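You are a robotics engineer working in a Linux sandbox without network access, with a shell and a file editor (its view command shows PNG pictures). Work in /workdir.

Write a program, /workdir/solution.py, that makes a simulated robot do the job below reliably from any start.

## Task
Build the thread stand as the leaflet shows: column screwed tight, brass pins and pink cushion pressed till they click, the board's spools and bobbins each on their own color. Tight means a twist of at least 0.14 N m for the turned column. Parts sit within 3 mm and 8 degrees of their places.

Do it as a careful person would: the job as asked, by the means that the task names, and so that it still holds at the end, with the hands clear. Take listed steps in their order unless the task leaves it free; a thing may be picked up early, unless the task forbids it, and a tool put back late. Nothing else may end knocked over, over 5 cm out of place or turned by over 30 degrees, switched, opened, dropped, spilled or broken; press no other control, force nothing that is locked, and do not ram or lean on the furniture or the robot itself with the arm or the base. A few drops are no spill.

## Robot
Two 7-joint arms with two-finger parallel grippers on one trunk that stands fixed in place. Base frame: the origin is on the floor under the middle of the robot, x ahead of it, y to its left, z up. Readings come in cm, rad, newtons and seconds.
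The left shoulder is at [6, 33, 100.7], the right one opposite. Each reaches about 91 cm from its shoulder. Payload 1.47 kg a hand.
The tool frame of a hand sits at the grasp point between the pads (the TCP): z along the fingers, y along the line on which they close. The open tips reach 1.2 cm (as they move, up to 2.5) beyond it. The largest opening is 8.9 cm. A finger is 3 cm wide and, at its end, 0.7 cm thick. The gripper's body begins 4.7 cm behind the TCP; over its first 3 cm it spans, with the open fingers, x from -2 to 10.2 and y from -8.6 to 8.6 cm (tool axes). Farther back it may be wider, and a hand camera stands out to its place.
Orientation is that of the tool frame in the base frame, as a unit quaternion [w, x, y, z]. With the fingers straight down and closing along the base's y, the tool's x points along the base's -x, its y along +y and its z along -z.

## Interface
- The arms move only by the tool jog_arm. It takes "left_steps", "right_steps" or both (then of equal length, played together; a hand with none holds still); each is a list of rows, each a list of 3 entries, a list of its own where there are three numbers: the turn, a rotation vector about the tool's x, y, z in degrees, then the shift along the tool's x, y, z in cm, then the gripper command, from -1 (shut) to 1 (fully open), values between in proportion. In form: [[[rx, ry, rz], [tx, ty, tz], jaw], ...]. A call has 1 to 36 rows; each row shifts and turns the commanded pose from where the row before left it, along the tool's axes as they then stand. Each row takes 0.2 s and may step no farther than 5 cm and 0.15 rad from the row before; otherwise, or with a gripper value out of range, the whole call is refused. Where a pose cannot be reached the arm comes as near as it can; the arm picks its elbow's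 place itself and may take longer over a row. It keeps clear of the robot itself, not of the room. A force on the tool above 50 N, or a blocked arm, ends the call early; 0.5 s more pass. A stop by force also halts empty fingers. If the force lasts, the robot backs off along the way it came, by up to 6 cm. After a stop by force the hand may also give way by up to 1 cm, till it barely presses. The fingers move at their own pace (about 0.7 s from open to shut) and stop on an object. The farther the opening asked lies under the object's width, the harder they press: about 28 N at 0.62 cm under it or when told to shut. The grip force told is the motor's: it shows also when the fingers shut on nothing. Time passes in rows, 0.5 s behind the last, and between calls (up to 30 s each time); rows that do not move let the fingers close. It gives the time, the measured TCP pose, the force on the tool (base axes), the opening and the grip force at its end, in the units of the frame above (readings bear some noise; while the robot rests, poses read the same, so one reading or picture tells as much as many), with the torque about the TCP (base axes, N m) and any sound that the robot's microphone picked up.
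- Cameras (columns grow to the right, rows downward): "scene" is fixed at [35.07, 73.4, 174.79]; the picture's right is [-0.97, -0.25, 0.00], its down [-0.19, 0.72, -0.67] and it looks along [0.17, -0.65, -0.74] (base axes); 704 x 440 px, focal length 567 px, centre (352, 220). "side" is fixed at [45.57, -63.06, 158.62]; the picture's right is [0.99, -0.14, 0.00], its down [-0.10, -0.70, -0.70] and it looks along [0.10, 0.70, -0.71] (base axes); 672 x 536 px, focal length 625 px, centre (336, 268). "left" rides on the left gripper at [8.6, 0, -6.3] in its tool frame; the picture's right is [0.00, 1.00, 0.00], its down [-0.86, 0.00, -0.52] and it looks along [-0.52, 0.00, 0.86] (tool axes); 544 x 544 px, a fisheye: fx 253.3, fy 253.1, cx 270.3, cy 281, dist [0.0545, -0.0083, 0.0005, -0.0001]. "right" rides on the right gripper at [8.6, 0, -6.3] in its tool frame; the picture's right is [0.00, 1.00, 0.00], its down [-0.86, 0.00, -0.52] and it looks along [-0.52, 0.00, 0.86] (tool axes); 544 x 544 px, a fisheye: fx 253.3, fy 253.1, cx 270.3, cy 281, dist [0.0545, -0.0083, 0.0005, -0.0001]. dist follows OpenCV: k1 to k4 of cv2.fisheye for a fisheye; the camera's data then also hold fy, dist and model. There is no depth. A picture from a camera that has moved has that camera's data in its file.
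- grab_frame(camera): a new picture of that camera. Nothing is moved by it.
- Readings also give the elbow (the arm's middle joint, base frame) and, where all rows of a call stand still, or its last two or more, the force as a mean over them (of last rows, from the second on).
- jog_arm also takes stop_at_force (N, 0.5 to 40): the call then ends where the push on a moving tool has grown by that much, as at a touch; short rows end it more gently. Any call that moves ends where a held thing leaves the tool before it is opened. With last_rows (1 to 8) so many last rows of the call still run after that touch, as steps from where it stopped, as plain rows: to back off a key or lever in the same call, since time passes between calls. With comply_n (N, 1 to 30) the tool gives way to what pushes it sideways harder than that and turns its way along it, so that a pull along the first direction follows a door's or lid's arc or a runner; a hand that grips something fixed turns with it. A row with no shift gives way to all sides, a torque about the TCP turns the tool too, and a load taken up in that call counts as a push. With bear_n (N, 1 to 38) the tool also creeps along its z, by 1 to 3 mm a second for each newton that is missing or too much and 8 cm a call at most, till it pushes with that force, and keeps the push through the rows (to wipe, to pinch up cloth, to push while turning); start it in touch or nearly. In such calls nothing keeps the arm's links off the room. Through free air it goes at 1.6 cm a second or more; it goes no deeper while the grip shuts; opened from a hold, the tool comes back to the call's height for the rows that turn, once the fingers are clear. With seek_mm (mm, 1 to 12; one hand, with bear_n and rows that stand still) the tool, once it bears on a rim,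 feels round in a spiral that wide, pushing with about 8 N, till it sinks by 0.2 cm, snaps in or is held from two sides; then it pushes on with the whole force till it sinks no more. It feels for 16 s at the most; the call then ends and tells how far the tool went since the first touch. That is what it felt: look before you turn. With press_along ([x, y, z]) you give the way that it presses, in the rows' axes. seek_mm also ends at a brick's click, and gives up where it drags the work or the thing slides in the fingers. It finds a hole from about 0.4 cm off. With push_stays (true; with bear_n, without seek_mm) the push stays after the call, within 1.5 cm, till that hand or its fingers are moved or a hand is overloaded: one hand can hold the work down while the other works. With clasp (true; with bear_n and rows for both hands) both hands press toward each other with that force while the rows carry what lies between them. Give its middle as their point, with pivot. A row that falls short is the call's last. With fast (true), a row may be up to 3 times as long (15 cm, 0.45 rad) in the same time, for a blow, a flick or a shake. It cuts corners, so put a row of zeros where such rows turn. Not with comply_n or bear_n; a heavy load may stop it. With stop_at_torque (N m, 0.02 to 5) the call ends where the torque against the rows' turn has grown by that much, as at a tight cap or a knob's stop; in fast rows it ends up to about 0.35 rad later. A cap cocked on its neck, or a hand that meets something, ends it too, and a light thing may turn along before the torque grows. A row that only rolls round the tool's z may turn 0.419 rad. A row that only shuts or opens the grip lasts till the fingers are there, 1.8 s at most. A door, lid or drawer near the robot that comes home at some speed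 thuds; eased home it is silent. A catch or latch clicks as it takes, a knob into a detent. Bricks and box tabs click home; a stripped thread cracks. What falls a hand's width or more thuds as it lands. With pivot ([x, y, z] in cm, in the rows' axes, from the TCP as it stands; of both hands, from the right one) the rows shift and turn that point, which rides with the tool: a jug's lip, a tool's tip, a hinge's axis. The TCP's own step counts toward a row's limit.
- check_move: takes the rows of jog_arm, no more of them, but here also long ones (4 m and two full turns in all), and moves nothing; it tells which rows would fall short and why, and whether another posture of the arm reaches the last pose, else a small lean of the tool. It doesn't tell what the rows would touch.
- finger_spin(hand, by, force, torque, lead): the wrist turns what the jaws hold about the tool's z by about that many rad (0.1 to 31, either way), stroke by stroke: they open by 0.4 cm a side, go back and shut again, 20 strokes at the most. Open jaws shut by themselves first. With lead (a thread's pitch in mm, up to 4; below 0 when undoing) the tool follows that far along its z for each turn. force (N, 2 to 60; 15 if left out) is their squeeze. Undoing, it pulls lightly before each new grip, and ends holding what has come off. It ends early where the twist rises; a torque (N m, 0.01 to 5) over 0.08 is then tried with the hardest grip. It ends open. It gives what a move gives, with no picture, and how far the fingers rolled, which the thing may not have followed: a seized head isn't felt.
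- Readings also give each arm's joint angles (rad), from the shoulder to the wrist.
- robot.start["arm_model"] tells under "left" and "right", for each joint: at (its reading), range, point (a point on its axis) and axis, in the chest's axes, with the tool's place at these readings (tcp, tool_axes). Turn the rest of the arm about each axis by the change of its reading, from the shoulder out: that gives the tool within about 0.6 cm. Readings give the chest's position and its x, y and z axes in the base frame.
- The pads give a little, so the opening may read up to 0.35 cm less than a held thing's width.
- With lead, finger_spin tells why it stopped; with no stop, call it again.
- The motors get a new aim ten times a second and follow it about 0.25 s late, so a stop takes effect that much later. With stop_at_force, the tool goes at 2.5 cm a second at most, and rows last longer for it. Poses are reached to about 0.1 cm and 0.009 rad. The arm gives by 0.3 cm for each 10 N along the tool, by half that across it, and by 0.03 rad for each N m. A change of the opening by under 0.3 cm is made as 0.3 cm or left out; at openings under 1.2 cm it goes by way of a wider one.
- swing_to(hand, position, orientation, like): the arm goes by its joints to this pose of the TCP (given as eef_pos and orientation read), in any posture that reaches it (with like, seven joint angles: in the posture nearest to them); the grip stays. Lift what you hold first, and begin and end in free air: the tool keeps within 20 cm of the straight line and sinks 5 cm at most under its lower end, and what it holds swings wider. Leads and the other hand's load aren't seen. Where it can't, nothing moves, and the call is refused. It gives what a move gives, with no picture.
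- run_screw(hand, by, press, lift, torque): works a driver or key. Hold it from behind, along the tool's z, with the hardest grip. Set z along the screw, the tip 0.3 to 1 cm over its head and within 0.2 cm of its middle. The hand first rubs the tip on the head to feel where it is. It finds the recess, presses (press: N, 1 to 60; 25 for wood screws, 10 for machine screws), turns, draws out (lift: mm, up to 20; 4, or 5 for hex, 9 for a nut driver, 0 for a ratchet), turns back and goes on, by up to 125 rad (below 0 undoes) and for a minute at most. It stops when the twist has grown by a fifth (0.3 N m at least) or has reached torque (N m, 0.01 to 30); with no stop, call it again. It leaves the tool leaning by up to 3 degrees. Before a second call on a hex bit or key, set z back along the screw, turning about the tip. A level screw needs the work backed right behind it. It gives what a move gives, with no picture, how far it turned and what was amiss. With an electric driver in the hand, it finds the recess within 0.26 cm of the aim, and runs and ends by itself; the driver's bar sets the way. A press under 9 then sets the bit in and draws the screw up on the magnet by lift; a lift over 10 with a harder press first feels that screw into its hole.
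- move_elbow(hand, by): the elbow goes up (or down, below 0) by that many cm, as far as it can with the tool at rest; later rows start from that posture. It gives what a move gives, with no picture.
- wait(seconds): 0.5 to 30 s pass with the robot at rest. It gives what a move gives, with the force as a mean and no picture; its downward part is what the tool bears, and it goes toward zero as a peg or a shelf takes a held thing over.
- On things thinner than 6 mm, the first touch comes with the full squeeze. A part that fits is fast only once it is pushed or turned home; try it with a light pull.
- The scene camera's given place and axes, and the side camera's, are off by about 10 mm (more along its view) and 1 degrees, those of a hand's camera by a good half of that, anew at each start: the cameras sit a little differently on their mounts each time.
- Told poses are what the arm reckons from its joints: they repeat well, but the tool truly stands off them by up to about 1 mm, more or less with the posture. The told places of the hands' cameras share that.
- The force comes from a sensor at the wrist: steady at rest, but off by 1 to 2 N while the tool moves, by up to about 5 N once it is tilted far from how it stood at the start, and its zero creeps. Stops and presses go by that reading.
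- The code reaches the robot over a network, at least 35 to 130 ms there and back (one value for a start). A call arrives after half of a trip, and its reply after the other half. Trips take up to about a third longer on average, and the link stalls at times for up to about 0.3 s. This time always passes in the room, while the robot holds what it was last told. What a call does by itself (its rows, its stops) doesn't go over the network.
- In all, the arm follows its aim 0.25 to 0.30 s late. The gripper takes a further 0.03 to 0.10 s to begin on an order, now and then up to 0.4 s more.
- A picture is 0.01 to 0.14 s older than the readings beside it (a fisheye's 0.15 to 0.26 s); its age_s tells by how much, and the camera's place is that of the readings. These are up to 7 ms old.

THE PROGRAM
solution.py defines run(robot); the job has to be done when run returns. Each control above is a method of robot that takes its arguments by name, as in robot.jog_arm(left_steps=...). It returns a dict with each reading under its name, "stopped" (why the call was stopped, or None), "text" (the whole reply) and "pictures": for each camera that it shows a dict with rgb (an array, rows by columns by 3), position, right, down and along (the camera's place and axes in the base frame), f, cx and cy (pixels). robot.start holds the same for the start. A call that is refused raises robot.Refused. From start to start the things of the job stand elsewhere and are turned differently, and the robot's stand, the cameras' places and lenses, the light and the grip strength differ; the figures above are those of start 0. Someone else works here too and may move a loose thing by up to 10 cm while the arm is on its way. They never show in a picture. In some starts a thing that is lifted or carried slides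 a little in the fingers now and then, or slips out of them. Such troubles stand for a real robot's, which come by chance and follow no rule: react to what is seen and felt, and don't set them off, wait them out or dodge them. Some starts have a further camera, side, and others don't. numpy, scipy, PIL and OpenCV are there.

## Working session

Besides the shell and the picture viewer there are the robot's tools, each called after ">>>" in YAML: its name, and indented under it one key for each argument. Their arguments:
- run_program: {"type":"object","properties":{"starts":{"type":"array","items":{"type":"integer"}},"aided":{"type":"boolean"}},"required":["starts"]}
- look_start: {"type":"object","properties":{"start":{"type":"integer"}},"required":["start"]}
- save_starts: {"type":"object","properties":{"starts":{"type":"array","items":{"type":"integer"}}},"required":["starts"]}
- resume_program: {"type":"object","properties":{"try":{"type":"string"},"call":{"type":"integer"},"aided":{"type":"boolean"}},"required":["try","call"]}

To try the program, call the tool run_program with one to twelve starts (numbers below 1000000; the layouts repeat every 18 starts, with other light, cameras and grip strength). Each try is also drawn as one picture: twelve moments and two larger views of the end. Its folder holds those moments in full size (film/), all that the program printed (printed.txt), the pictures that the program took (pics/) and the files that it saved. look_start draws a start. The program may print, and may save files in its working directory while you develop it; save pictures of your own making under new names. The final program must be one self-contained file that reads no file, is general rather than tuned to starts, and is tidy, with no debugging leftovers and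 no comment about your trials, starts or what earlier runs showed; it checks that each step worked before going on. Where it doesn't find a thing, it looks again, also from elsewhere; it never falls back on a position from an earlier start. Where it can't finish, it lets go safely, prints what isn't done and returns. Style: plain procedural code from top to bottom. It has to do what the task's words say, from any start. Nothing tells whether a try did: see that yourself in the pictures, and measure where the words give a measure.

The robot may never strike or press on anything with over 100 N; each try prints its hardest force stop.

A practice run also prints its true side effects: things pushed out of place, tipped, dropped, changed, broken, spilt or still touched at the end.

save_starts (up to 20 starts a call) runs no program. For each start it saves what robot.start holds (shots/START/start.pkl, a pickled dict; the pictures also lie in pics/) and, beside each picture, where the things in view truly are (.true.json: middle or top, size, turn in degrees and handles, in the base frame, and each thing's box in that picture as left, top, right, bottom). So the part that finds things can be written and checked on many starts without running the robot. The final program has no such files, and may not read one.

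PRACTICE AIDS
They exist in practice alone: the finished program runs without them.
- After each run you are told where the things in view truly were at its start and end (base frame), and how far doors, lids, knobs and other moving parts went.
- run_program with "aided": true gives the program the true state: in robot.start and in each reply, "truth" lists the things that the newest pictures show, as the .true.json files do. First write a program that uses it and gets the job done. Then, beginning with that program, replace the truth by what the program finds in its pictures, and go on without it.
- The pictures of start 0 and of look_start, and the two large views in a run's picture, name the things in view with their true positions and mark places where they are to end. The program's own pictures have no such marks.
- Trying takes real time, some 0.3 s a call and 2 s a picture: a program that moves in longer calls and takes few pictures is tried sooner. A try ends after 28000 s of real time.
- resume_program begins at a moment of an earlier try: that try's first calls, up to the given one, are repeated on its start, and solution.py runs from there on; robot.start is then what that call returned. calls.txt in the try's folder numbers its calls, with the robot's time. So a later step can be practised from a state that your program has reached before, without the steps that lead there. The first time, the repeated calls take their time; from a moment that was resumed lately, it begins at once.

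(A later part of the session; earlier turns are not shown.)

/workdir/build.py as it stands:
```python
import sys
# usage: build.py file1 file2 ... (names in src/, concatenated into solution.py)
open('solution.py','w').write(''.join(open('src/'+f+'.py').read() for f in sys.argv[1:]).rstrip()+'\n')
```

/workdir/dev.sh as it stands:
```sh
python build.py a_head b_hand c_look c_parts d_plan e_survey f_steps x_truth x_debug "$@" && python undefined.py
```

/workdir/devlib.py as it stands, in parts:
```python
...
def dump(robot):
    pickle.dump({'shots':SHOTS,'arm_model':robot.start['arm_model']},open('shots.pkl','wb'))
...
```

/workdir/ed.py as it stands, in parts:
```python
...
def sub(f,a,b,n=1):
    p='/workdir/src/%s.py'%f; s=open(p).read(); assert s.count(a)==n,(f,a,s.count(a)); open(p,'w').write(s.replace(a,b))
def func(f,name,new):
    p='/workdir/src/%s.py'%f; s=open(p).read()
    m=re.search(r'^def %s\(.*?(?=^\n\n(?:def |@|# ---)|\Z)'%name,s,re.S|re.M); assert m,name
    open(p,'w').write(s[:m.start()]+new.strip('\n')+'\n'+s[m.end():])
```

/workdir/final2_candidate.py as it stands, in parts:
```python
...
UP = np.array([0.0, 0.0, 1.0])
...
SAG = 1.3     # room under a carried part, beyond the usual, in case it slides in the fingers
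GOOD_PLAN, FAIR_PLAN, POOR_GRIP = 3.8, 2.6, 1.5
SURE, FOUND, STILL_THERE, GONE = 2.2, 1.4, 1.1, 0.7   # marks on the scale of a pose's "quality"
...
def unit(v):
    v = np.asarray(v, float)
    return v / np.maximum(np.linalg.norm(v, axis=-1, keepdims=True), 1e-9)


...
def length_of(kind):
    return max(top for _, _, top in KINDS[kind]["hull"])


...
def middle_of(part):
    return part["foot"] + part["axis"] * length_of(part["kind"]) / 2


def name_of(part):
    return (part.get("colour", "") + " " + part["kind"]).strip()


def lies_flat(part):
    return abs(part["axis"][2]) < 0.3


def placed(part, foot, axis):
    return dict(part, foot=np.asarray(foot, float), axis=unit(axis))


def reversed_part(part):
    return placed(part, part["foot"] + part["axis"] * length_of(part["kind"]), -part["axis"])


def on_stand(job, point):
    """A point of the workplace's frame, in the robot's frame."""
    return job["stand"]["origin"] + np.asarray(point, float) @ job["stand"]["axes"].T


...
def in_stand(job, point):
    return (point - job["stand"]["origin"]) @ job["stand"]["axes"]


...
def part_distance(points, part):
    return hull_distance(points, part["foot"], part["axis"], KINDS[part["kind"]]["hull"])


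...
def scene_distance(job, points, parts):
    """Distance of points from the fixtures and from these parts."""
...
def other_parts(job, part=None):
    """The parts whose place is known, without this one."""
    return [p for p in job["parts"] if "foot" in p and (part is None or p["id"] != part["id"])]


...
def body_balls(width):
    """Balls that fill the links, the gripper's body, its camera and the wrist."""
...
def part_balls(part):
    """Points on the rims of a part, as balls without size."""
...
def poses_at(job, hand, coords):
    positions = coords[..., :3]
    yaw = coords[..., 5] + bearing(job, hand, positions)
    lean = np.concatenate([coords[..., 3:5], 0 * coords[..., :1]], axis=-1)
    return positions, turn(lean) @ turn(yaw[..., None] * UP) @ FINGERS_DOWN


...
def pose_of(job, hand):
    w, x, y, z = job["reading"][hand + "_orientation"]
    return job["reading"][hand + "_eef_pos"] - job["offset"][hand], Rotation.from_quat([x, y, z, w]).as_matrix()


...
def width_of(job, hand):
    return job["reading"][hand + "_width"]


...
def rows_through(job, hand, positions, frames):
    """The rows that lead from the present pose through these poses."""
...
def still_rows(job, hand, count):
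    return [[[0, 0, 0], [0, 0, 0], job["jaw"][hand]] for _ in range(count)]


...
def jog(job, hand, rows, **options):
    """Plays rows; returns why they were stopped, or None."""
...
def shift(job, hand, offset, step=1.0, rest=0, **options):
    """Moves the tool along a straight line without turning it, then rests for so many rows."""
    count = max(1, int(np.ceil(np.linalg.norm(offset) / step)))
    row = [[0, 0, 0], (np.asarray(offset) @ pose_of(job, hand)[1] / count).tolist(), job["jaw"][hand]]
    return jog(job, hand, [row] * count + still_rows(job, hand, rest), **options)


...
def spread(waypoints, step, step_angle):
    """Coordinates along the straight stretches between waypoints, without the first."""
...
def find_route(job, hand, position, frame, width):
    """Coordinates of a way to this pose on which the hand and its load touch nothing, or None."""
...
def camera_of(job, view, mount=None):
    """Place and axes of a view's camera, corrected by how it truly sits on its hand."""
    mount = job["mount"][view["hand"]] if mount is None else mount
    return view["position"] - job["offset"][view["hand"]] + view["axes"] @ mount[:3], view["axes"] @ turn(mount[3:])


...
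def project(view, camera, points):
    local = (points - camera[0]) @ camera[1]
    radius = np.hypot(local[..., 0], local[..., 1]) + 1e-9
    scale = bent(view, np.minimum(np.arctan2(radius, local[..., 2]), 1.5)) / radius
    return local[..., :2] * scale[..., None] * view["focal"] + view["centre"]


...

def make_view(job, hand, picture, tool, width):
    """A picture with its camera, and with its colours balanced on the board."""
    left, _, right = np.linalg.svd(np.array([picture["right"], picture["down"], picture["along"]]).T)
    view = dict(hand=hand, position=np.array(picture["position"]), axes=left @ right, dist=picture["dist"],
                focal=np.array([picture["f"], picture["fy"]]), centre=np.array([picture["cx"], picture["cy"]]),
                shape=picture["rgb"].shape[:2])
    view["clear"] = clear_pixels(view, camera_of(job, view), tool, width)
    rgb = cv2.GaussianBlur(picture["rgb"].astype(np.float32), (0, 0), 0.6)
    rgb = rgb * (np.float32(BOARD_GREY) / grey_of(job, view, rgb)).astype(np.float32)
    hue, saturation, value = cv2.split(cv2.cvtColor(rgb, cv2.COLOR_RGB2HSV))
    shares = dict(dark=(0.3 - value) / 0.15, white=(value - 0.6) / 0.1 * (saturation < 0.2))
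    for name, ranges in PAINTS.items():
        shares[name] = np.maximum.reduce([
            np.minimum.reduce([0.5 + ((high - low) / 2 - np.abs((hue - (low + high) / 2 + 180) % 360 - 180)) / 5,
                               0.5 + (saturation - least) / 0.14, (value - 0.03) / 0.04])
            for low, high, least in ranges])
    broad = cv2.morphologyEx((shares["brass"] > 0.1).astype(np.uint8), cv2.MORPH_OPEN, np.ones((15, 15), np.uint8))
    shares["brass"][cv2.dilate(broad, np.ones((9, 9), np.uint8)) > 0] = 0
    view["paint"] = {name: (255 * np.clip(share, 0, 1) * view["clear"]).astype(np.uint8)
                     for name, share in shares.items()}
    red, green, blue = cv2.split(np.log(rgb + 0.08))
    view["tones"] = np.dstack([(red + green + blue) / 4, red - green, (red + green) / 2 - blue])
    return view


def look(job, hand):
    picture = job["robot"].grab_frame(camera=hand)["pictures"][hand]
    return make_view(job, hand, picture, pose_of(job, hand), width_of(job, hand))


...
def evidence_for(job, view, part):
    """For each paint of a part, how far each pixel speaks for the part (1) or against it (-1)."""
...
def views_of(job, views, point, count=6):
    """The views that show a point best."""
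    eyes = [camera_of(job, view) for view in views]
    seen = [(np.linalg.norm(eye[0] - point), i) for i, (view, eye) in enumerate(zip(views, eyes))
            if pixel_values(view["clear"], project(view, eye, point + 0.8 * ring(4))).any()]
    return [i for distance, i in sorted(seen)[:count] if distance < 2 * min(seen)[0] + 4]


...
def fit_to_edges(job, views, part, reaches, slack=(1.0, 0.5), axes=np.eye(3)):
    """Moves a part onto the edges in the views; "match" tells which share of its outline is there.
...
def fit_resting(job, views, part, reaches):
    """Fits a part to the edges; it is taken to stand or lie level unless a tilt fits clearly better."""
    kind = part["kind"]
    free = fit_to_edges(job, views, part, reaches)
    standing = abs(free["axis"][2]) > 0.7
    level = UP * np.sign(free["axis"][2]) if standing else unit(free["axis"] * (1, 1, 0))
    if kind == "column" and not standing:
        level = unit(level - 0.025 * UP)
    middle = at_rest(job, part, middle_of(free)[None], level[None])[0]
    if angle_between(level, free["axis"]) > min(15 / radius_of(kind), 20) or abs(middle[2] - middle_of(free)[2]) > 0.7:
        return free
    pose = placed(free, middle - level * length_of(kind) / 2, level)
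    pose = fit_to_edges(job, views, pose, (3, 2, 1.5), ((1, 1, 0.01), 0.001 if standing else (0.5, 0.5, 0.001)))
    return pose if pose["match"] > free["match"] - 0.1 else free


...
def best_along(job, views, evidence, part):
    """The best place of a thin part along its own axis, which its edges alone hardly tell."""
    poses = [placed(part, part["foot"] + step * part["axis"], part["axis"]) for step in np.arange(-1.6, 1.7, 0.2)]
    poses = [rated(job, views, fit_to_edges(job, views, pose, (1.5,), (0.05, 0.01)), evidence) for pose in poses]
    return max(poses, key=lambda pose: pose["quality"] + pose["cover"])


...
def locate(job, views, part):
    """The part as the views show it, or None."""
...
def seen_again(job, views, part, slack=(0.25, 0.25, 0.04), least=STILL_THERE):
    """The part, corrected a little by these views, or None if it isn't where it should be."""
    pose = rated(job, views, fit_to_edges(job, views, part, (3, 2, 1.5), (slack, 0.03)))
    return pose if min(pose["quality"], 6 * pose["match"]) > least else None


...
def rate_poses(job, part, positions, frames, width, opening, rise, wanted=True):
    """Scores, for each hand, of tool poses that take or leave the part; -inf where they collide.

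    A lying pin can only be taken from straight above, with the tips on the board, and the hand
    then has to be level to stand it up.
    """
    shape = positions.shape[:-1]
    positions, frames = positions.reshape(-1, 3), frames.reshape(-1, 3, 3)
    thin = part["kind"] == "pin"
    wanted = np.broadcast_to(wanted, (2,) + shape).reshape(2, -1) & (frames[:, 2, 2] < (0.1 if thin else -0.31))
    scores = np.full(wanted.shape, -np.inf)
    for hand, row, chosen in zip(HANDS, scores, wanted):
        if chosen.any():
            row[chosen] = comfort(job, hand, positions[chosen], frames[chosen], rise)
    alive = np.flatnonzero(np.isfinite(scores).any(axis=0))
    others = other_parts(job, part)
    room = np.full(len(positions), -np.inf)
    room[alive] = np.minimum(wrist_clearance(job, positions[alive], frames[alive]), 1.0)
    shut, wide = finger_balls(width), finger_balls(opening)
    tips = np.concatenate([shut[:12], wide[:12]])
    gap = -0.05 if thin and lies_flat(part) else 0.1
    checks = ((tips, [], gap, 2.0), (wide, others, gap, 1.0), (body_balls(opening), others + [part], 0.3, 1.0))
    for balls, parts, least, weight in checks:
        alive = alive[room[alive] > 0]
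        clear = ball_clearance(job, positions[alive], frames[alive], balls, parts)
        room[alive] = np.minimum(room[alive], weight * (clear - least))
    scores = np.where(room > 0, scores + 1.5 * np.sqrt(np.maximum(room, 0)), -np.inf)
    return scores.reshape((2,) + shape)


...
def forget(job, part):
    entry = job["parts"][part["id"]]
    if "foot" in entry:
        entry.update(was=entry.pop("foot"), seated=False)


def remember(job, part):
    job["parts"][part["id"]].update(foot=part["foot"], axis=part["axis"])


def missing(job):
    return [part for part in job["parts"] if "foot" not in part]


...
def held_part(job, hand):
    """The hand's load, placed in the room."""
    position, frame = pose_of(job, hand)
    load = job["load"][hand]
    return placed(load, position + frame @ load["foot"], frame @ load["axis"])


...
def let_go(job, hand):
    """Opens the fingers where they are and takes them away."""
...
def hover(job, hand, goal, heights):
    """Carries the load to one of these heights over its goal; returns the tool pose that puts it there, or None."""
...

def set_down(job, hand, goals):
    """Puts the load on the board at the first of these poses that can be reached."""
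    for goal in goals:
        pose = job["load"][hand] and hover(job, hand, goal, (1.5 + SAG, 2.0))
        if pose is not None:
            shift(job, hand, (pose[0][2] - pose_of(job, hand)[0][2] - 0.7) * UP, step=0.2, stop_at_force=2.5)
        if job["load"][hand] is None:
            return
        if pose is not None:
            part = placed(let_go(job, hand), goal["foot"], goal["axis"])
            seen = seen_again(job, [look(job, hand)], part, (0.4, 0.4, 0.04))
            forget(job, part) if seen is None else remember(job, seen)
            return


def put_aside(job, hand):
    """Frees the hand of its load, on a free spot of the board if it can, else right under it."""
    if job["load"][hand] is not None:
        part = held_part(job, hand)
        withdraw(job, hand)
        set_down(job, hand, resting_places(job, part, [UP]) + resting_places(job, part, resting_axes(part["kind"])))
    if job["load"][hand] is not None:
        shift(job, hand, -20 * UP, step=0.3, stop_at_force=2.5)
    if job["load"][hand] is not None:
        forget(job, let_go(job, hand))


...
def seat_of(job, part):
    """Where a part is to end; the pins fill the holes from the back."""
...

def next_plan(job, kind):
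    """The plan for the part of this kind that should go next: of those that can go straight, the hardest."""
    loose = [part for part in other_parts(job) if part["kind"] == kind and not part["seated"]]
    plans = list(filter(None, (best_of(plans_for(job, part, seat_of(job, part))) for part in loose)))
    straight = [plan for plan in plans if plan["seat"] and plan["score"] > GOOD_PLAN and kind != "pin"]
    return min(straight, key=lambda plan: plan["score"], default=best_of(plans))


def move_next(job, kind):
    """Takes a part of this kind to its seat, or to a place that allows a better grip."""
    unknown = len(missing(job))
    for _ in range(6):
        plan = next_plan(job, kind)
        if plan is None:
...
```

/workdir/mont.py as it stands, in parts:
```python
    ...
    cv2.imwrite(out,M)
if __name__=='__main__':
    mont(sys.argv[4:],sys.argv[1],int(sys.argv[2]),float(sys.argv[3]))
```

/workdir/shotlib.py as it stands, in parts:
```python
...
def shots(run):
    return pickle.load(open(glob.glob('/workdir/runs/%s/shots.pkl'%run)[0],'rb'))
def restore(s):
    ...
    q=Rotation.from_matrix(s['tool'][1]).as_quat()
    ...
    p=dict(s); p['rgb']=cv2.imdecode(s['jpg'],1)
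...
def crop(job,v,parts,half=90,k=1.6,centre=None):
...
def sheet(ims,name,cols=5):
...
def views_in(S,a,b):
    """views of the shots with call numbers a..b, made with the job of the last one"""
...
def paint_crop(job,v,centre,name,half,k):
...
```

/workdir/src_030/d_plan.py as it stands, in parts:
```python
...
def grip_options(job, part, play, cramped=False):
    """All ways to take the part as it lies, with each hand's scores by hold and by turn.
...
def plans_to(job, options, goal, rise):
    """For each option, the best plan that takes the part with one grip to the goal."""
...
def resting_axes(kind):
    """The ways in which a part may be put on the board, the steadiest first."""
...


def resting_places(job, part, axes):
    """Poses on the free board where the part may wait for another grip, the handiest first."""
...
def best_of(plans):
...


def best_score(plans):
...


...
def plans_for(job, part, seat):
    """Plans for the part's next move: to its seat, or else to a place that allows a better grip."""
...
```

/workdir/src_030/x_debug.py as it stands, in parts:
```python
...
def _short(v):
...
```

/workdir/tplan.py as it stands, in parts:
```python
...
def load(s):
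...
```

View /workdir/v/a.png

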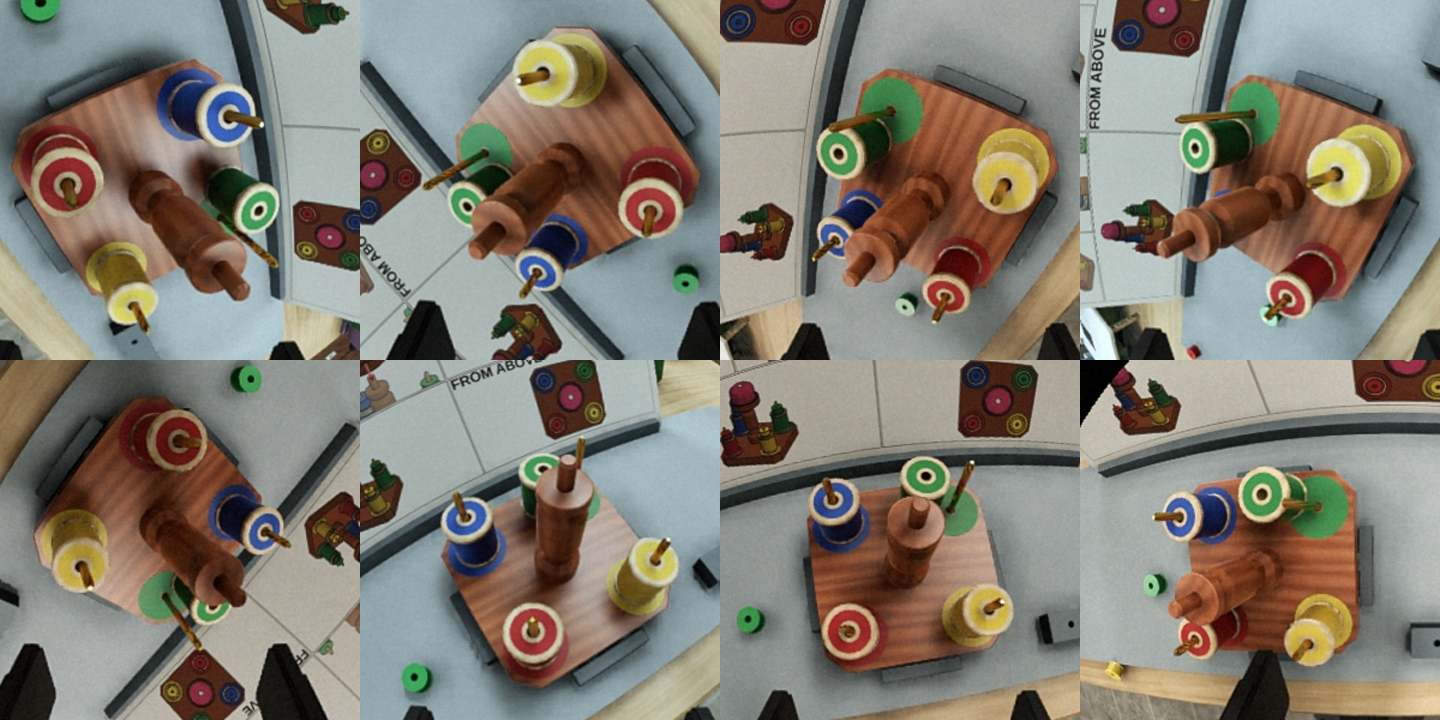

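```bash
cd /workdir && cat > e7.py <<'E'
from ed import *
sub('c_look','''def make_view(job, hand, picture, tool, width):''','''def without_broad(share):
    """A paint's share, without the patches that are too broad to be a pin."""
    broad = cv2.morphologyEx((share > 0.1).astype(np.uint8), cv2.MORPH_OPEN, np.ones((15, 15), np.uint8))
    return share * (cv2.dilate(broad, np.ones((9, 9), np.uint8)) == 0)


def make_view(job, hand, picture, tool, width):''')
sub('c_look','''        shares[name] = np.maximum.reduce([
            np.minimum.reduce([0.5 + ((high - low) / 2 - np.abs((hue - (low + high) / 2 + 180) % 360 - 180)) / 5,
                               0.5 + (saturation - least) / 0.14, (value - 0.03) / 0.04])
            for low, high, least in ranges])
    broad = cv2.morphologyEx((shares["brass"] > 0.1).astype(np.uint8), cv2.MORPH_OPEN, np.ones((15, 15), np.uint8))
    shares["brass"][cv2.dilate(broad, np.ones((9, 9), np.uint8)) > 0] = 0
''','''        found = [np.minimum.reduce([0.5 + ((high - low) / 2 - np.abs((hue - (low + high) / 2 + 180) % 360 - 180)) / 5,
                                    0.5 + (saturation - least) / 0.14, (value - 0.03) / 0.04])
                 for low, high, least in ranges]
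        shares[name] = np.maximum.reduce([without_broad(share) if name == "brass" else share for share in found])
''')
sub('d_plan','''    gap = -0.05 if thin and lies_flat(part) else 0.1
    checks = ((tips, [], gap, 2.0), (wide, others, gap, 1.0), (body_balls(opening), others + [part], 0.3, 1.0))
''','''    flat = thin and lies_flat(part)
    checks = ((tips, [], -0.05 if flat else 0.1, 2.0), (wide - (0, 0, 0.3 * flat, 0), others, 0.1, 1.0),
              (body_balls(opening), others + [part], 0.3, 1.0))
''')
E
cat ed.py; python e7.py; cat treg.py tlying.py; cat mock.py | cut -c1-200 | head -80
```

```text
import re
def sub(f,a,b,n=1):
    p='/workdir/src/%s.py'%f; s=open(p).read(); assert s.count(a)==n,(f,a,s.count(a)); open(p,'w').write(s.replace(a,b))
def func(f,name,new):
    p='/workdir/src/%s.py'%f; s=open(p).read()
    m=re.search(r'^def %s\(.*?(?=^\n\n(?:def |@|# ---)|\Z)'%name,s,re.S|re.M); assert m,name
    open(p,'w').write(s[:m.start()]+new.strip('\n')+'\n'+s[m.end():])
# survey regression: treg.py RUN..
from shotlib import *
for run in sys.argv[1:]:
    S=shots(run); first=[s for s in S if not s['stack']][:20]; first=[s for i,s in enumerate(first) if i not in(0,10)]
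    job,V,T=views_in(first,0,999); out=[]; t0=time.time()
    for part in missing(job):
        f=locate(job,V,part)
        if f is None: out.append('MISS '+name_of(part)); continue
        remember(job,f); e=min([np.linalg.norm(middle_of(t)-middle_of(f)) for t in T if name_of(t)==name_of(f)] or [99])
        if e>.25: out.append('%s e%.2f q%.1f'%(name_of(f),e,f['quality']))
    print(run,'%.0fs'%(time.time()-t0),out,flush=True)
exec(open('tplan.py').read().split("if __name__")[0])
rng=np.random.default_rng(int(sys.argv[1]))
for s in map(int,sys.argv[2:]):
  for trial in range(5):
    job=load(s); P=job['parts']
    col=[p for p in P if p['kind']=='column'][0]; col.update(foot=on_base(job,(0,0,0)),axis=UP,seated=True,done=True)
    pins=[p for p in P if p['kind']=='pin']
    for p in pins[:3]: p.update(foot=seat_of(job,p)['foot'],axis=UP); p.update(seated=True,done=True)
    p=pins[3]
    while 1:
        p['foot_known']=True; a=rng.uniform(0,2*np.pi); ax=np.array([np.cos(a),np.sin(a),0]); m=on_stand(job,(rng.uniform(-8,8),rng.uniform(-22,5),0)); m=at_rest(job,'pin',m[None],ax[None])[0]
        p.update(foot=m-3.8*ax,axis=ax); d=scene_distance(job,part_balls(p)[:,:3],other_parts(job,p))
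        if d.min()>-.05 and np.mean(d<.3)>.4: break
    print('--'); simulate(job,s,['pin'],True)
# kinematic dry run of planning and routes (no physics, no pictures): mock.py SEED N..
__name__='x'; exec(open('tplan.py').read())
class Robot:
    class Refused(Exception): pass
    def __init__(s): s.pose={}; s.w=dict.fromkeys(HANDS,8.88); s.hold=dict.fromkeys(HANDS,0); s.n=0; s.rows=0
    def reading(s):
        r=dict(stopped=None,text='')
        for h,(p,f) in s.pose.items():
            q=Rotation.from_matrix(f).as_quat(); c=coordinates(s.job,h,p,f)
            r.update({h+'_orientation':[q[3],*q[:3]],h+'_eef_pos':p+s.job['offset'][h],h+'_width':s.w[h],h+'_force':[0,0,0],h+'_joint angles':[0,0,0,0,0,1,c[5]*side_of(h)]})
        return r
    def check_move(s,**k): return dict(text='')
    def jog_arm(s,left_steps=None,right_steps=None,**k):
        h='left' if left_steps else 'right'; p,f=s.pose[h]; s.n+=1
        for r,t,j in left_steps or right_steps:
            p=p+f@t; f=f@turn(np.radians(r)); s.w[h]=max((j+1)*4.44,s.hold[h]); s.rows+=1; assert np.linalg.norm(r)<8.59 and np.linalg.norm(t)<5
        s.pose[h]=(p,f); return s.reading()
look=lambda job,hand:{}
seen_again=lambda job,views,part,*a,**k:part
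forget_moved=lambda *a:False
has_slid=lambda *a:False
feel_length=lambda job,hand,home,frame,seat:home
is_upside_down=lambda *a:False
def feel_in(job,hand,home,frame,seat): move_straight(job,hand,home+(seat['entry']-seat['sink'])*UP,frame); job['H']=home; return True
def press(job,hand,*a): move_straight(job,hand,job['H'],pose_of(job,hand)[1]); job['heard']='snap'
def slide_down(job,hand,height,u): shift(job,hand,(max(height,job['H'][2])-pose_of(job,hand)[0][2])*UP)
def found_on_seat(job,views,part): note_seated(job,part); return True
def refit_base(job,hand): return views_from(job,hand,base_poses(job,hand)[:3])
def twist_home(*a): return 1
twist_on=lambda *a:0
def turn_about(job,hand,centre,pose,start,end,step,**k): return 'x'
def search(job):
    print('   SEARCH',[(name_of(p),in_stand(job,p['was']+p['axis']*length_of(p['kind'])/2),p['axis']) for p in missing(job)])
    for p in missing(job): p['foot']=p['was']; p['searches']+=2
    views_from(job,'left',board_poses(job,'left'))
_pick=pick
def pick(job,plan):
    job['P']=plan; return _pick(job,plan)
_ra=reach_around
def reach_around(job,hand,part,*a):
    r=_ra(job,hand,part,*a)
    if r is None: print('   no reach',name_of(part),in_stand(job,middle_of(part)))
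    else: job['robot'].hold[hand]=2.55 if part['seated'] else job['P']['width']
    return r
_wd=withdraw
def withdraw(job,hand):
    if job['load'][hand] is None: job['robot'].hold[hand]=0
    _wd(job,hand)
_sd=set_down
def set_down(job,hand,goals):
    print('   relay',name_of(goals[0])); _sd(job,hand,goals)
_fr=find_route; FAIL=[]
def find_route(job,hand,position,frame,width):
    t=time.time(); r=_fr(job,hand,position,frame,width); FAIL.append((r is None,time.time()-t))
    if r is None: print('   no route',hand,'loaded' if job['load'][hand] else '',in_stand(job,pose_of(job,hand)[0]),in_stand(job,position),flush=True)
    return r
def shuffle(job,rng):
    for p in job['parts']:
        if p['kind']!='pin' and rng.random()<.3:
            for _ in range(50):
                m=middle_of(p)+np.r_[rng.uniform(-8,8,2),0]; m=at_rest(job,p,m[None],p['axis'][None])[0]; q=placed(p,p['foot']+m-middle_of(p),p['axis']); B=part_balls(q)[:,:3]; L=in_stand(job,B)
                if scene_distance(job,B+.3*UP,other_parts(job,p)).min()>.2 and L[:,2].min()<-1.9 and L[:,0].min()>-10 and L[:,0].max()<10 and np.abs(L[:,1]).max()<33: p['foot']=q['foot']; break
seed=int(sys.argv[1])
for s in map(int,sys.argv[2:]):
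    job=load(s); R=Robot(); R.job=job; job.update(robot=R,jaw=dict.fromkeys(HANDS,1),load=dict.fromkeys(HANDS),heard='')
    for p in job['parts']: p['clicked']=False
    if seed: shuffle(job,np.random.default_rng(seed*100+s))
    for h in HANDS: R.pose[h]=parked_pose(job,h)
    job['reading']=R.reading(); t=time.time(); FAIL.clear(); print('start',s,flush=True)
    ok=[do_step(job,kind) for kind in SEATS]
    print('  ',ok,'calls',R.n,'rows',R.rows,'routes',len(FAIL),'failed',sum(f for f,_ in FAIL),'%.0f s, routes %.0f s'%(time.time()-t,sum(t for _,t in FAIL)),flush=True)
```

```bash
cd /workdir && cat > e8.py <<'E'
from ed import *
func('f_steps','set_down','''
def set_down(job, hand, goals):
    """Puts the load on the board at the first of these poses that can be reached.

    Where the fingers reach past a part that is to lie, it is let go as low as they allow.
    """
    for lift, goal in itertools.product((0, 0.7, 1.4, 2.2), goals):
        if lift and not lies_flat(goal):
            continue
        pose = job["load"][hand] and hover(job, hand, dict(goal, foot=goal["foot"] + lift * UP), (1.5 + SAG, 2.0))
        if pose is not None:
            shift(job, hand, (pose[0][2] - pose_of(job, hand)[0][2] - 0.7) * UP, step=0.2, stop_at_force=2.5)
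        if job["load"][hand] is None:
            return
        if pose is not None:
            part = placed(let_go(job, hand), goal["foot"], goal["axis"])
            seen = seen_again(job, [look(job, hand)], part, (0.4, 0.4, 0.04))
            forget(job, part) if seen is None else remember(job, seen)
            return
''')
sub('f_steps','''        set_down(job, hand, resting_places(job, part, [UP]) + resting_places(job, part, resting_axes(part["kind"])))
''','''        upright, usual = resting_places(job, part, [UP]), resting_places(job, part, resting_axes(part["kind"]))
        set_down(job, hand, usual + upright if part["kind"] == "pin" else upright + usual)
''')
open('/workdir/src/d_plan.py','a').write('''

def clearing_plan(job, part):
    """A plan that takes a loose neighbour away from a part that is hemmed in, or None."""
    def gap(other):
        return part_distance(part_balls(part)[:, :3], other).min()

    for other in sorted(other_parts(job, part), key=gap):
        if gap(other) < 2.5 and not other["seated"]:
            options = grip_options(job, other, 1.3) + grip_options(job, other, 0.75)
            for rest in resting_places(job, other, resting_axes(other["kind"])):
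                plans = plans_to(job, options, rest, 2.0) if gap(rest) > 2.5 else []
                if best_score(plans) > FAIR_PLAN:
                    return best_of(plans)
    return None
''')
func('f_steps','next_plan','''
def next_plan(job, kind):
    """The plan for the part of this kind that should go next: of those that can go straight, the hardest.

    Where none can be taken well, a neighbour is cleared away first.
    """
    loose = [part for part in other_parts(job) if part["kind"] == kind and not part["seated"]]
    plans = list(filter(None, (best_of(plans_for(job, part, seat_of(job, part))) for part in loose)))
    if best_score(plans) < POOR_PLAN:
        return next(filter(None, (clearing_plan(job, part) for part in loose)), best_of(plans))
    straight = [plan for plan in plans if plan["seat"] and plan["score"] > GOOD_PLAN and kind != "pin"]
    return min(straight, key=lambda plan: plan["score"], default=best_of(plans))
''')
sub('a_head','GOOD_PLAN, FAIR_PLAN, POOR_GRIP = 3.8, 2.6, 1.5','GOOD_PLAN, FAIR_PLAN, POOR_PLAN, POOR_GRIP = 3.8, 2.6, 1.2, 1.5')
E
python e8.py; tail -c 900 src/d_plan.py | head -5; grep -h -o -E "> pick +plan\([a-z]+ [a-z ]+ -?[0-9.]+ .*" runs/02[34]*/log.txt runs/028*/log.txt | awk '{for(i=1;i<=NF;i++) if($i ~ /^-?[0-9]+\.[0-9]$/){print $i, $0; break}}' | sort -n | head -12 | cut -c1-120
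cat > t5.py <<'E'
from shotlib import *
S=shots('030_start9')
s=[s for s in S if s['n']>319][0]
job,_=restore(s)
part=[p for p in job['parts'] if p['kind']=='pin' and not p['done']][0]
part.update(foot=on_stand(job,(-1.5,-9.47,-1.75))-3.8*unit((1,.04,0)),axis=unit((1,.04,0)),failed=())
for i in range(3):
    t=time.time(); p=next_plan(job,'pin')
    print(name_of(p['part']),p['hand'],p['score'],in_stand(job,middle_of(p['goal'])),p['goal']['axis'],p['seat'] is not None,time.time()-t)
    if p['seat']: break
    remember(job,p['goal'])
S=shots('030_start4')
for a,b in ((371,385),(371,426),(439,530),(625,721),(759,850),(759,861),(862,953),(862,964),(994,1085)):
    job,V,T=views_in(S,a,b)
    for part in missing(job):
        f=locate(job,V,part)
        if f is None: print(a,b,'MISS'); continue
        remember(job,f); print(a,b,in_stand(job,middle_of(f)),f['axis'],'m%.2f c%.2f'%(f['match'],f['cover']))
E
OMP_NUM_THREADS=1 python t5.py
```

```text
ore(direct_plans(job, rest, grip_options(job, dict(rest, failed=()), 1.3), seat)), 0)
            plans.append(dict(first, score=min(first["score"], second) + 0.05 * max(first["score"], second) - 0.7))
    return plans


2.0 > pick  plan(left yellow bobbin 2.0 w2.00+0.6 slant -75 lean 24 roll 10 RELAY)
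2.3 > pick  plan(left pin 2.3 w0.50+1.3 slant 90 lean 0 roll -99 RELAY)
2.3 > pick  plan(left pin 2.3 w0.50+1.3 slant 90 lean 0 roll 12 RELAY)
2.5 > pick  plan(right pin 2.5 w0.50+1.3 slant 90 lean 0 roll -103 final)
2.6 > pick  plan(left red bobbin 2.6 w2.00+1.3 slant -29 lean 59 roll 46 final)
2.6 > pick  plan(left yellow bobbin 2.6 w2.00+1.3 slant -29 lean 60 roll 9 final)
2.7 > pick  plan(left pin 2.7 w0.50+1.3 slant 90 lean 0 roll 53 final)
2.7 > pick  plan(left yellow bobbin 2.7 w2.00+1.3 slant -29 lean 60 roll 7 final)
2.7 > pick  plan(right column 2.7 w0.74+1.3 slant 59 lean 31 roll -93 final)
2.7 > pick  plan(right column 2.7 w2.55+0.6 slant -90 lean 20 roll -93 RELAY)
2.7 > pick  plan(right column 2.7 w2.92+0.8 slant -90 lean 1 roll 53 RELAY)
2.7 > pick  plan(right pin 2.7 w0.50+1.3 slant 90 lean 0 roll -55 final)
collar left 3.3498876988141277 [  6.  -12.    0.8] [-1.  0.  0.] False 0.69698166847229
pin right 2.5851377418405175 [-4.18 -4.    2.6 ] [0. 0. 1.] True 0.905879020690918
371 385 [-11.56 -10.15  -1.75] [-0.64 -0.77  0.  ] m0.45 c0.58
371 426 [-11.71 -10.05  -2.29] [0.65 0.74 0.17] m0.55 c0.76
439 530 [-11.72 -10.06  -2.22] [0.66 0.74 0.17] m0.53 c0.69
439 530 [ 2.54 -7.15 -0.13] [-0.06  0.87  0.49] m0.50 c0.79
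625 721 [-11.75 -10.1   -1.75] [-0.66 -0.75  0.  ] m0.43 c0.59
759 850 [-11.75 -10.08  -2.22] [0.65 0.74 0.16] m0.56 c0.78
759 850 MISS
759 861 MISS
862 953 [-11.74 -10.08  -2.28] [0.65 0.74 0.19] m0.55 c0.73
862 953 MISS
994 1085 [-11.74 -10.02  -2.38] [0.65 0.75 0.15] m0.55 c0.69
```

```bash
cd /workdir && cat > e9.py <<'E'
from ed import *
sub('d_plan','resting_places(job, other, resting_axes(other["kind"])):','resting_places(job, other, resting_axes(other["kind"])[:1]):')
sub('c_parts','''    pose = placed(free, middle - level * length_of(kind) / 2, level)
''','''    pose = placed(free, middle - level * length_of(kind) / 2, level)
    if scene_distance(job, np.r_[middle[:2], part_balls(pose)[:, 2].min()], other_parts(job, part)) > 0.6:
        return free
''')
sub('c_parts','it is taken to stand or lie level unless a tilt fits clearly better."""','it stands or lies level unless it overhangs or a tilt fits clearly better."""')
E
python e9.py; cat > t4.py <<'E'
from shotlib import *
S=shots('030_start4')
job,V,T=views_in(S,759,861)
c=on_stand(job,(-11.74,-10.08,-2.23))
idx=views_of(job,V,c,6); print(idx,len(V))
ims=[crop(job,V[i],[],75,1.6,c) for i in idx]+[paint_crop(job,V[i],c,'brass',75,1.6) for i in idx]
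sheet(ims,'a.png',6)
part=missing(job)[0]; print([p['id'] for p in missing(job)],[ (p['id'],in_stand(job,middle_of(p))) for p in other_parts(job) if p['kind']=='pin'])
E
OMP_NUM_THREADS=1 python t4.py
```

```text
[32, 30, 31, 18, 6, 13] 33
[14] [(11, array([ 4.05, -4.18,  2.6 ])), (12, array([4.2 , 4.02, 2.6 ])), (13, array([-11.3 ,  -9.56,  -2.13]))]
```

View /workdir/v/a.png

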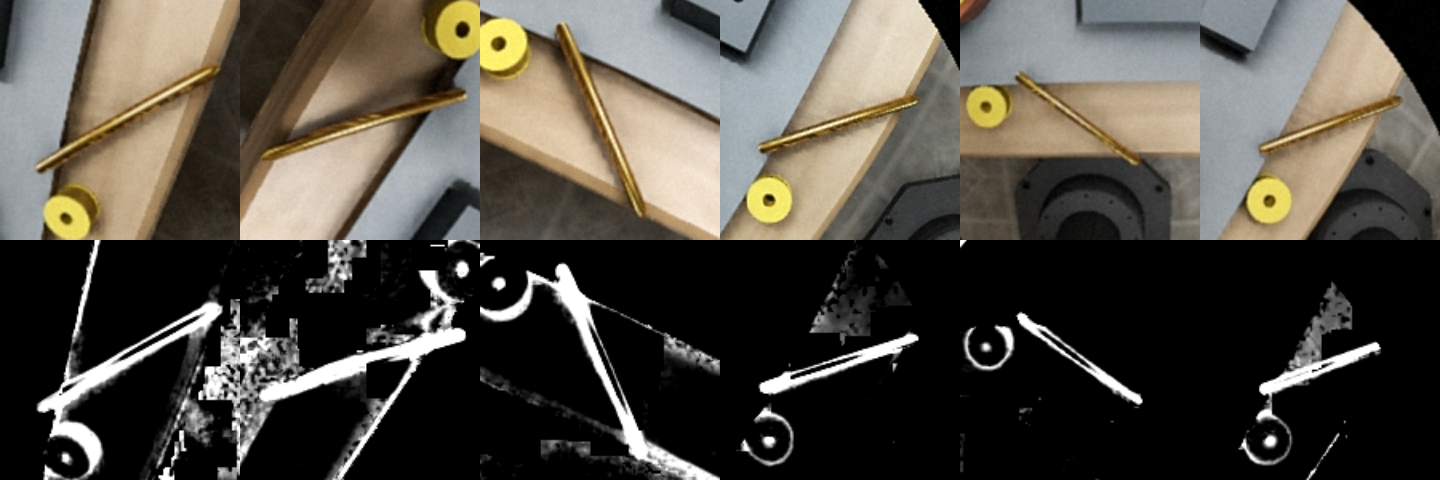

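```bash
cd /workdir && cat > tends.py <<'E'
from shotlib import *
import re
def strip(job,v,part):
    cam=camera_of(job,v); s=np.arange(-.5,8.1,.0125); pts=part['foot']+s[:,None]*part['axis']
    side=unit(np.cross(cam[0]-pts,part['axis'])); G=pts[None]+np.arange(-.55,.55,.0125)[:,None,None]*side[None]
    px=project(v,cam,G).astype(np.float32); im=cv2.remap(v['rgb'],px[...,0],px[...,1],cv2.INTER_CUBIC)[...,::-1]
    return np.hstack([im[:,:140],0*im[:,:4],im[:,-140:],255+0*im[:,:8]])
if __name__=='__main__':
  ims=[]; D=[]
  for f in sorted(glob.glob('runs/0[23]*/log.txt')):
    run=f.split('/')[1]; S=None; a=None
    for l in open(f):
        l=re.sub(r'\s+',' ',l)
        if '> look_closer' in l and ' pin ' in l: a=int(l.split()[0])
        elif '< look_closer' in l and a:
            b=int(l.split()[0]); S=S or shots(run); job,V,T=views_in(S,a+1,b); a=None
            eye=[camera_of(job,v) for v in V]
            c=min([p for p in other_parts(job) if p['kind']=='pin' and not p['seated']],key=lambda p:sum(np.linalg.norm(np.cross(middle_of(p)-e[0],e[1][:,2])) for e in eye)+10*(p['axis'][2]>.99))
            c=fit_to_edges(job,V,c,(3,2,1.5)); c=best_along(job,V,[evidence_for(job,v,c) for v in V],c); c=fit_to_edges(job,V,c,(3,2,1.5))
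            print(run,b,in_stand(job,middle_of(c)),c['axis'],len(V)); r=[strip(job,v,c) for v in V]; ims+=r+[0*r[0]]*(3-len(r)); D.append((run,b,job,V,c))
  sheet(ims,'a.png',3); pickle.dump(D,open('v/ends.pkl','wb'))
E
OMP_NUM_THREADS=1 python tends.py
```

```text
020_start0 102 [ -5.83 -12.53   1.53] [-0.   -0.01  1.  ] 3
020_start0 111 [ -5.7  -17.29   1.29] [0. 0. 1.] 3
020_start0 123 [ -5.63 -21.92   1.5 ] [-0.05 -0.04  1.  ] 2
020_start0 135 [ -5.66 -17.13   1.55] [-0.02 -0.04  1.  ] 2
020_start0 321 [ 14.03 -10.49  -1.07] [-0.43 -0.74  0.51] 1
020_start10 114 [ -5.77 -12.59   1.45] [0. 0. 1.] 3
020_start10 123 [ -5.65 -22.17   1.31] [-0.  0.  1.] 3
020_start10 132 [ -5.75 -17.38   1.42] [-0.01  0.    1.  ] 3
020_start10 141 [ -5.68 -26.99   1.47] [0. 0. 1.] 3
020_start11 102 [ -5.7  -12.5    1.27] [-0. -0.  1.] 3
020_start14 102 [ -5.69 -17.3    1.29] [-0.01  0.    1.  ] 3
020_start14 111 [ -5.7  -12.5    1.41] [ 0. -0.  1.] 3
020_start14 120 [ -5.62 -26.9    1.33] [0. 0. 1.] 3
020_start14 129 [ -5.66 -22.1    1.26] [-0.    0.01  1.  ] 3
022_start0 757 [  0.56 -19.52  -1.75] [ 0.97  0.23 -0.03] 3
022_start0 766 [  3.31 -13.58  -1.79] [-0.93  0.37  0.07] 3
022_start0 918 [  5.64 -10.36  -1.84] [-0.95  0.32  0.03] 3
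023_start0 103 [ -5.74 -22.09   1.38] [0.   0.01 1.  ] 3
023_start5 103 [ -5.82 -22.11   1.43] [-0.02 -0.    1.  ] 3
023_start5 112 [ -5.83 -26.92   1.41] [-0.02 -0.    1.  ] 3
024_start11 493 [-4.31 10.49 -1.85] [ 1.   -0.03 -0.04] 3
024_start11 527 [-1.32 18.04 -1.85] [ 1.   -0.01 -0.04] 3
024_start13 93 [ -5.75 -22.18   1.3 ] [-0.01 -0.    1.  ] 3
024_start16 82 [ -5.75 -22.12   1.26] [-0.  0.  1.] 3
024_start16 263 [  3.35 -10.44  -1.95] [ 0.01  1.   -0.02] 3
024_start17 111 [ -5.76 -22.12   1.22] [-0.  0.  1.] 3
024_start6 236 [ -5.62 -26.91   1.32] [0.07 0.01 1.  ] 3
024_start7 93 [ -5.76 -22.11   1.43] [-0.  0.  1.] 3
024_start9 80 [ -5.72 -26.88   1.24] [-0.01  0.    1.  ] 3
024_start9 89 [ -5.77 -22.1    1.42] [0. 0. 1.] 3
029_start2 80 [ -5.7  -22.1    1.36] [ 0. -0.  1.] 3
029_start7 93 [ -5.72 -22.14   1.41] [-0.01  0.    1.  ] 3
030_start0 102 [ -5.58 -26.91   1.24] [0.   0.01 1.  ] 3
030_start0 111 [ -5.59 -22.11   1.26] [-0.    0.01  1.  ] 3
030_start0 291 [ -5.84 -14.93  -0.19] [ 0.99  0.11 -0.02] 3
030_start0 325 [ -5.64 -14.96  -0.1 ] [0.99 0.1  0.02] 3
030_start13 104 [ -5.73 -22.15   1.37] [-0.01 -0.    1.  ] 3
030_start13 345 [-3.56 -1.7   0.06] [-0.53 -0.85 -0.  ] 3
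030_start4 360 [ -4.92 -15.45  -0.12] [ 1.   -0.02 -0.02] 3
030_start4 541 [ 2.54 -7.25  0.  ] [-0.09  0.84  0.54] 3
030_start4 861 [-11.69 -10.12  -2.19] [0.65 0.75 0.11] 3
030_start4 964 [-11.63 -10.05  -2.18] [0.65 0.75 0.12] 3
030_start5 104 [ -5.7  -22.13   1.38] [-0.01  0.    1.  ] 3
030_start5 288 [  3.86 -10.03  -1.3 ] [-0.74  0.64  0.22] 3
030_start9 80 [ -5.85 -22.06   1.35] [0. 0. 1.] 3
030_start9 89 [ -5.82 -26.87   1.29] [-0.  0.  1.] 3
030_start9 232 [-1.5  -9.49 -1.66] [ 1.    0.04 -0.04] 3
030_start9 516 [-1.49 -9.48 -1.71] [ 1.    0.04 -0.05] 3
```

View /workdir/v/a.png

```text
read_image /workdir/v/a.png failed: ret.returncode=1, ret.stderr=b'convert: the picture is 876x4224 pixels; each side may be at most 4096\n'
```

```bash
cd /workdir && cat > t4.py <<'E'
from tends import *
D=[d for d in pickle.load(open('v/ends.pkl','rb')) if d[4]['axis'][2]<.9 and len(d[3])==3]
pickle.dump(D,open('v/ends.pkl','wb'))
ims=[]
for i,(run,b,job,V,c) in enumerate(D):
    r=[strip(job,v,c).copy() for v in V]; cv2.putText(r[0],str(i),(2,14),0,.5,(0,0,255),2); ims+=r
sheet(ims,'a.png',6); print(len(D))
E
OMP_NUM_THREADS=1 python t4.py
```

```text
16
```

View /workdir/v/a.png

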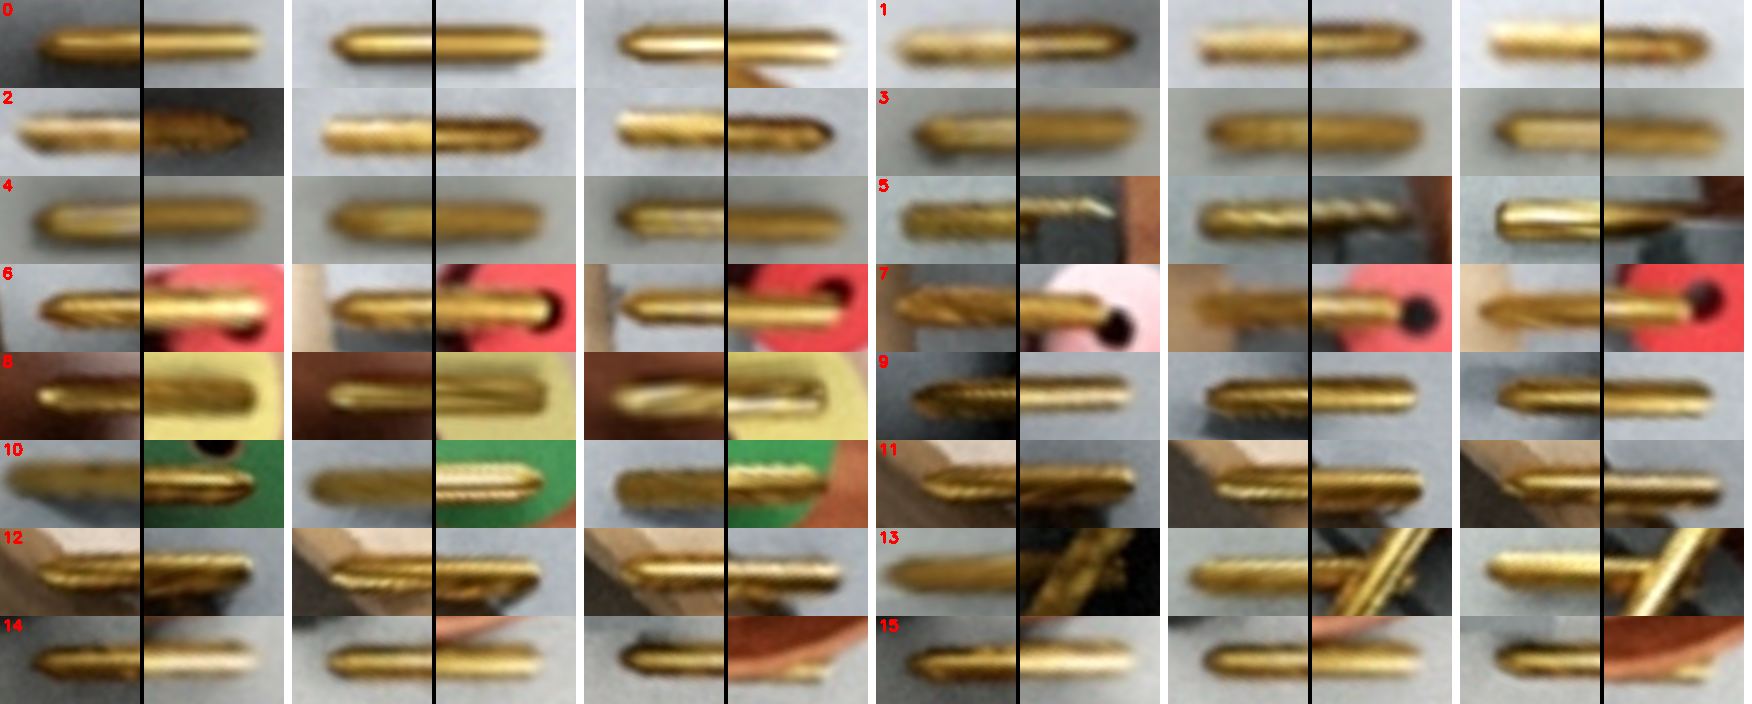

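```bash
cd /workdir && cat > t4.py <<'E'
from shotlib import *
D=pickle.load(open('v/ends.pkl','rb')); lab='LRRLLRLLLLRLLLLL'
def bluntness(job,view,part,taper=.4,tipr=.08,mode=0):
    camera=camera_of(job,view); side=unit(np.cross(camera[0]-part['foot'],part['axis']))
    along,across=np.meshgrid(np.arange(-.5,1.0,.025),np.arange(-.45,.451,.025))
    px=project(view,camera,part['foot']+along[...,None]*part['axis']+across[...,None]*side).astype(np.float32)
    tones=cv2.remap(view['tones'],px[...,0],px[...,1],cv2.INTER_LINEAR)
    if mode==1: tones=tones[...,1:]
    if mode==2: tones=tones[...,2:]
    tones=tones.reshape(-1,tones.shape[-1]); tones=tones-tones.mean(0); out=[]
    for tip in (.25,tipr):
        best=0
        for a in np.arange(-.3,.31,.03):
            for b in (-.06,-.03,0,.03,.06):
                m=(np.abs(across-b)<np.interp(along-a,(0,taper),(tip,.25),left=0)).astype(np.float32)
                m=cv2.GaussianBlur(m,(0,0),2.5).ravel(); m=unit(m-m.mean())
                best=max(best,np.sum((m@tones)**2)/np.sum(tones**2))
        out.append(best)
    return np.log((1-out[1])/(1-out[0]))
for mode in (0,1,2):
  for taper,tipr in ((.4,.08),(.5,.05)):
    R=[]
    for (run,b,job,V,c),l in zip(D,lab):
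        d=[bluntness(job,v,c,taper,tipr,mode)-bluntness(job,v,reversed_part(c),taper,tipr,mode) for v in V]
        R.append(np.sum(d)*(1 if l=='R' else -1))
    print(mode,taper,np.array(R),np.sum(np.array(R)>0))
E
OMP_NUM_THREADS=1 python t4.py
```

```text
0 0.4 [ 0.03  0.46  0.81 -0.33 -0.39 -0.02  0.22 -0.11  0.36  0.14 -0.32 -0.17 -0.16  0.6   0.28  0.25] 9
0 0.5 [ 0.06  0.3   0.76 -0.39 -0.41  0.17  0.27 -0.28  0.65  0.13 -0.17 -0.18 -0.15  0.54  0.16  0.14] 10
1 0.4 [ 0.66  0.33  1.47 -0.13 -0.42 -0.17  0.95 -0.34  0.17  1.17 -0.76 -0.53 -0.52  1.04  1.39  1.28] 9
1 0.5 [ 0.21  0.14  1.32 -0.56 -0.79  0.17  1.15 -0.55  0.34  0.79 -0.42 -0.58 -0.64  1.02  1.26  1.08] 10
2 0.4 [ 0.82  0.3   1.6  -0.1  -0.38 -0.17  1.67  0.03 -0.08  1.42 -0.75 -0.59 -0.53  1.05  1.43  1.26] 9
2 0.5 [ 0.28  0.12  1.42 -0.53 -0.77  0.19  1.84 -0.07  0.13  1.04 -0.44 -0.65 -0.68  1.05  1.3   1.07] 10
```

```bash
cd /workdir
export OMP_NUM_THREADS=1
(python treg.py 023_start0 023_start1 023_start2 023_start3 023_start4 023_start5 024_start6 024_start7 024_start8 > o1.txt 2>&1 &
python treg.py 024_start9 024_start11 024_start12 024_start13 024_start15 024_start16 024_start17 020_start10 020_start14 > o2.txt 2>&1; wait); cat o1.txt o2.txt | cut -c1-200
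cat > src/x_drop.py <<'E'

_DROP=dict(pin=3); _LAST='pin'
_fr2=follow_route
def follow_route(job,hand,position,frame,opening=None):
    load=job['load'][hand]
    if load and _DROP.get(load['kind']) and 'seat_part' in _J['stack'] and not _J.get(load['id']):
        _J[load['id']]=1
        w=find_route(job,hand,position,frame,width_of(job,hand))
        if w is None: return False
        _DROP[load['kind']]-=1; rng=np.random.default_rng(_N[0]+int(1e4*abs(job['mount'][hand][0])))
        c=spread(w,2.0,0.135); k=1+int(len(c)*rng.uniform(.1,.9))
        rows=rows_through(job,hand,*poses_at(job,hand,c[:k+1])); jaw=(width_of(job,hand)+.8)/4.44-1
        rows[-1][2]=jaw; job['jaw'][hand]=jaw
        jog(job,hand,rows+still_rows(job,hand,2))
        log('PRACTICE DROP',_short(held_part(job,hand)),k,len(c)); job['load'][hand]=None
        return False
    return _fr2(job,hand,position,frame,opening)
_ds=do_step
def do_step(job,kind):
    r=_ds(job,kind)
    if kind==_LAST: print('STEP',kind,r)
    return r and kind!=_LAST
E
bash dev.sh x_drop
```

```text
023_start0 27s ['pin e45.84 q2.3']
023_start1 25s []
023_start2 24s []
023_start3 23s ['yellow spool e0.25 q2.5', 'green spool e0.25 q2.7']
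023_start4 25s []
023_start5 24s []
024_start6 24s []
024_start7 24s []
024_start8 24s []
024_start9 24s []
024_start11 22s ['yellow spool e0.25 q2.0']
024_start12 24s []
024_start13 26s []
024_start15 24s []
024_start16 23s []
024_start17 22s []
020_start10 26s []
020_start14 23s []
```

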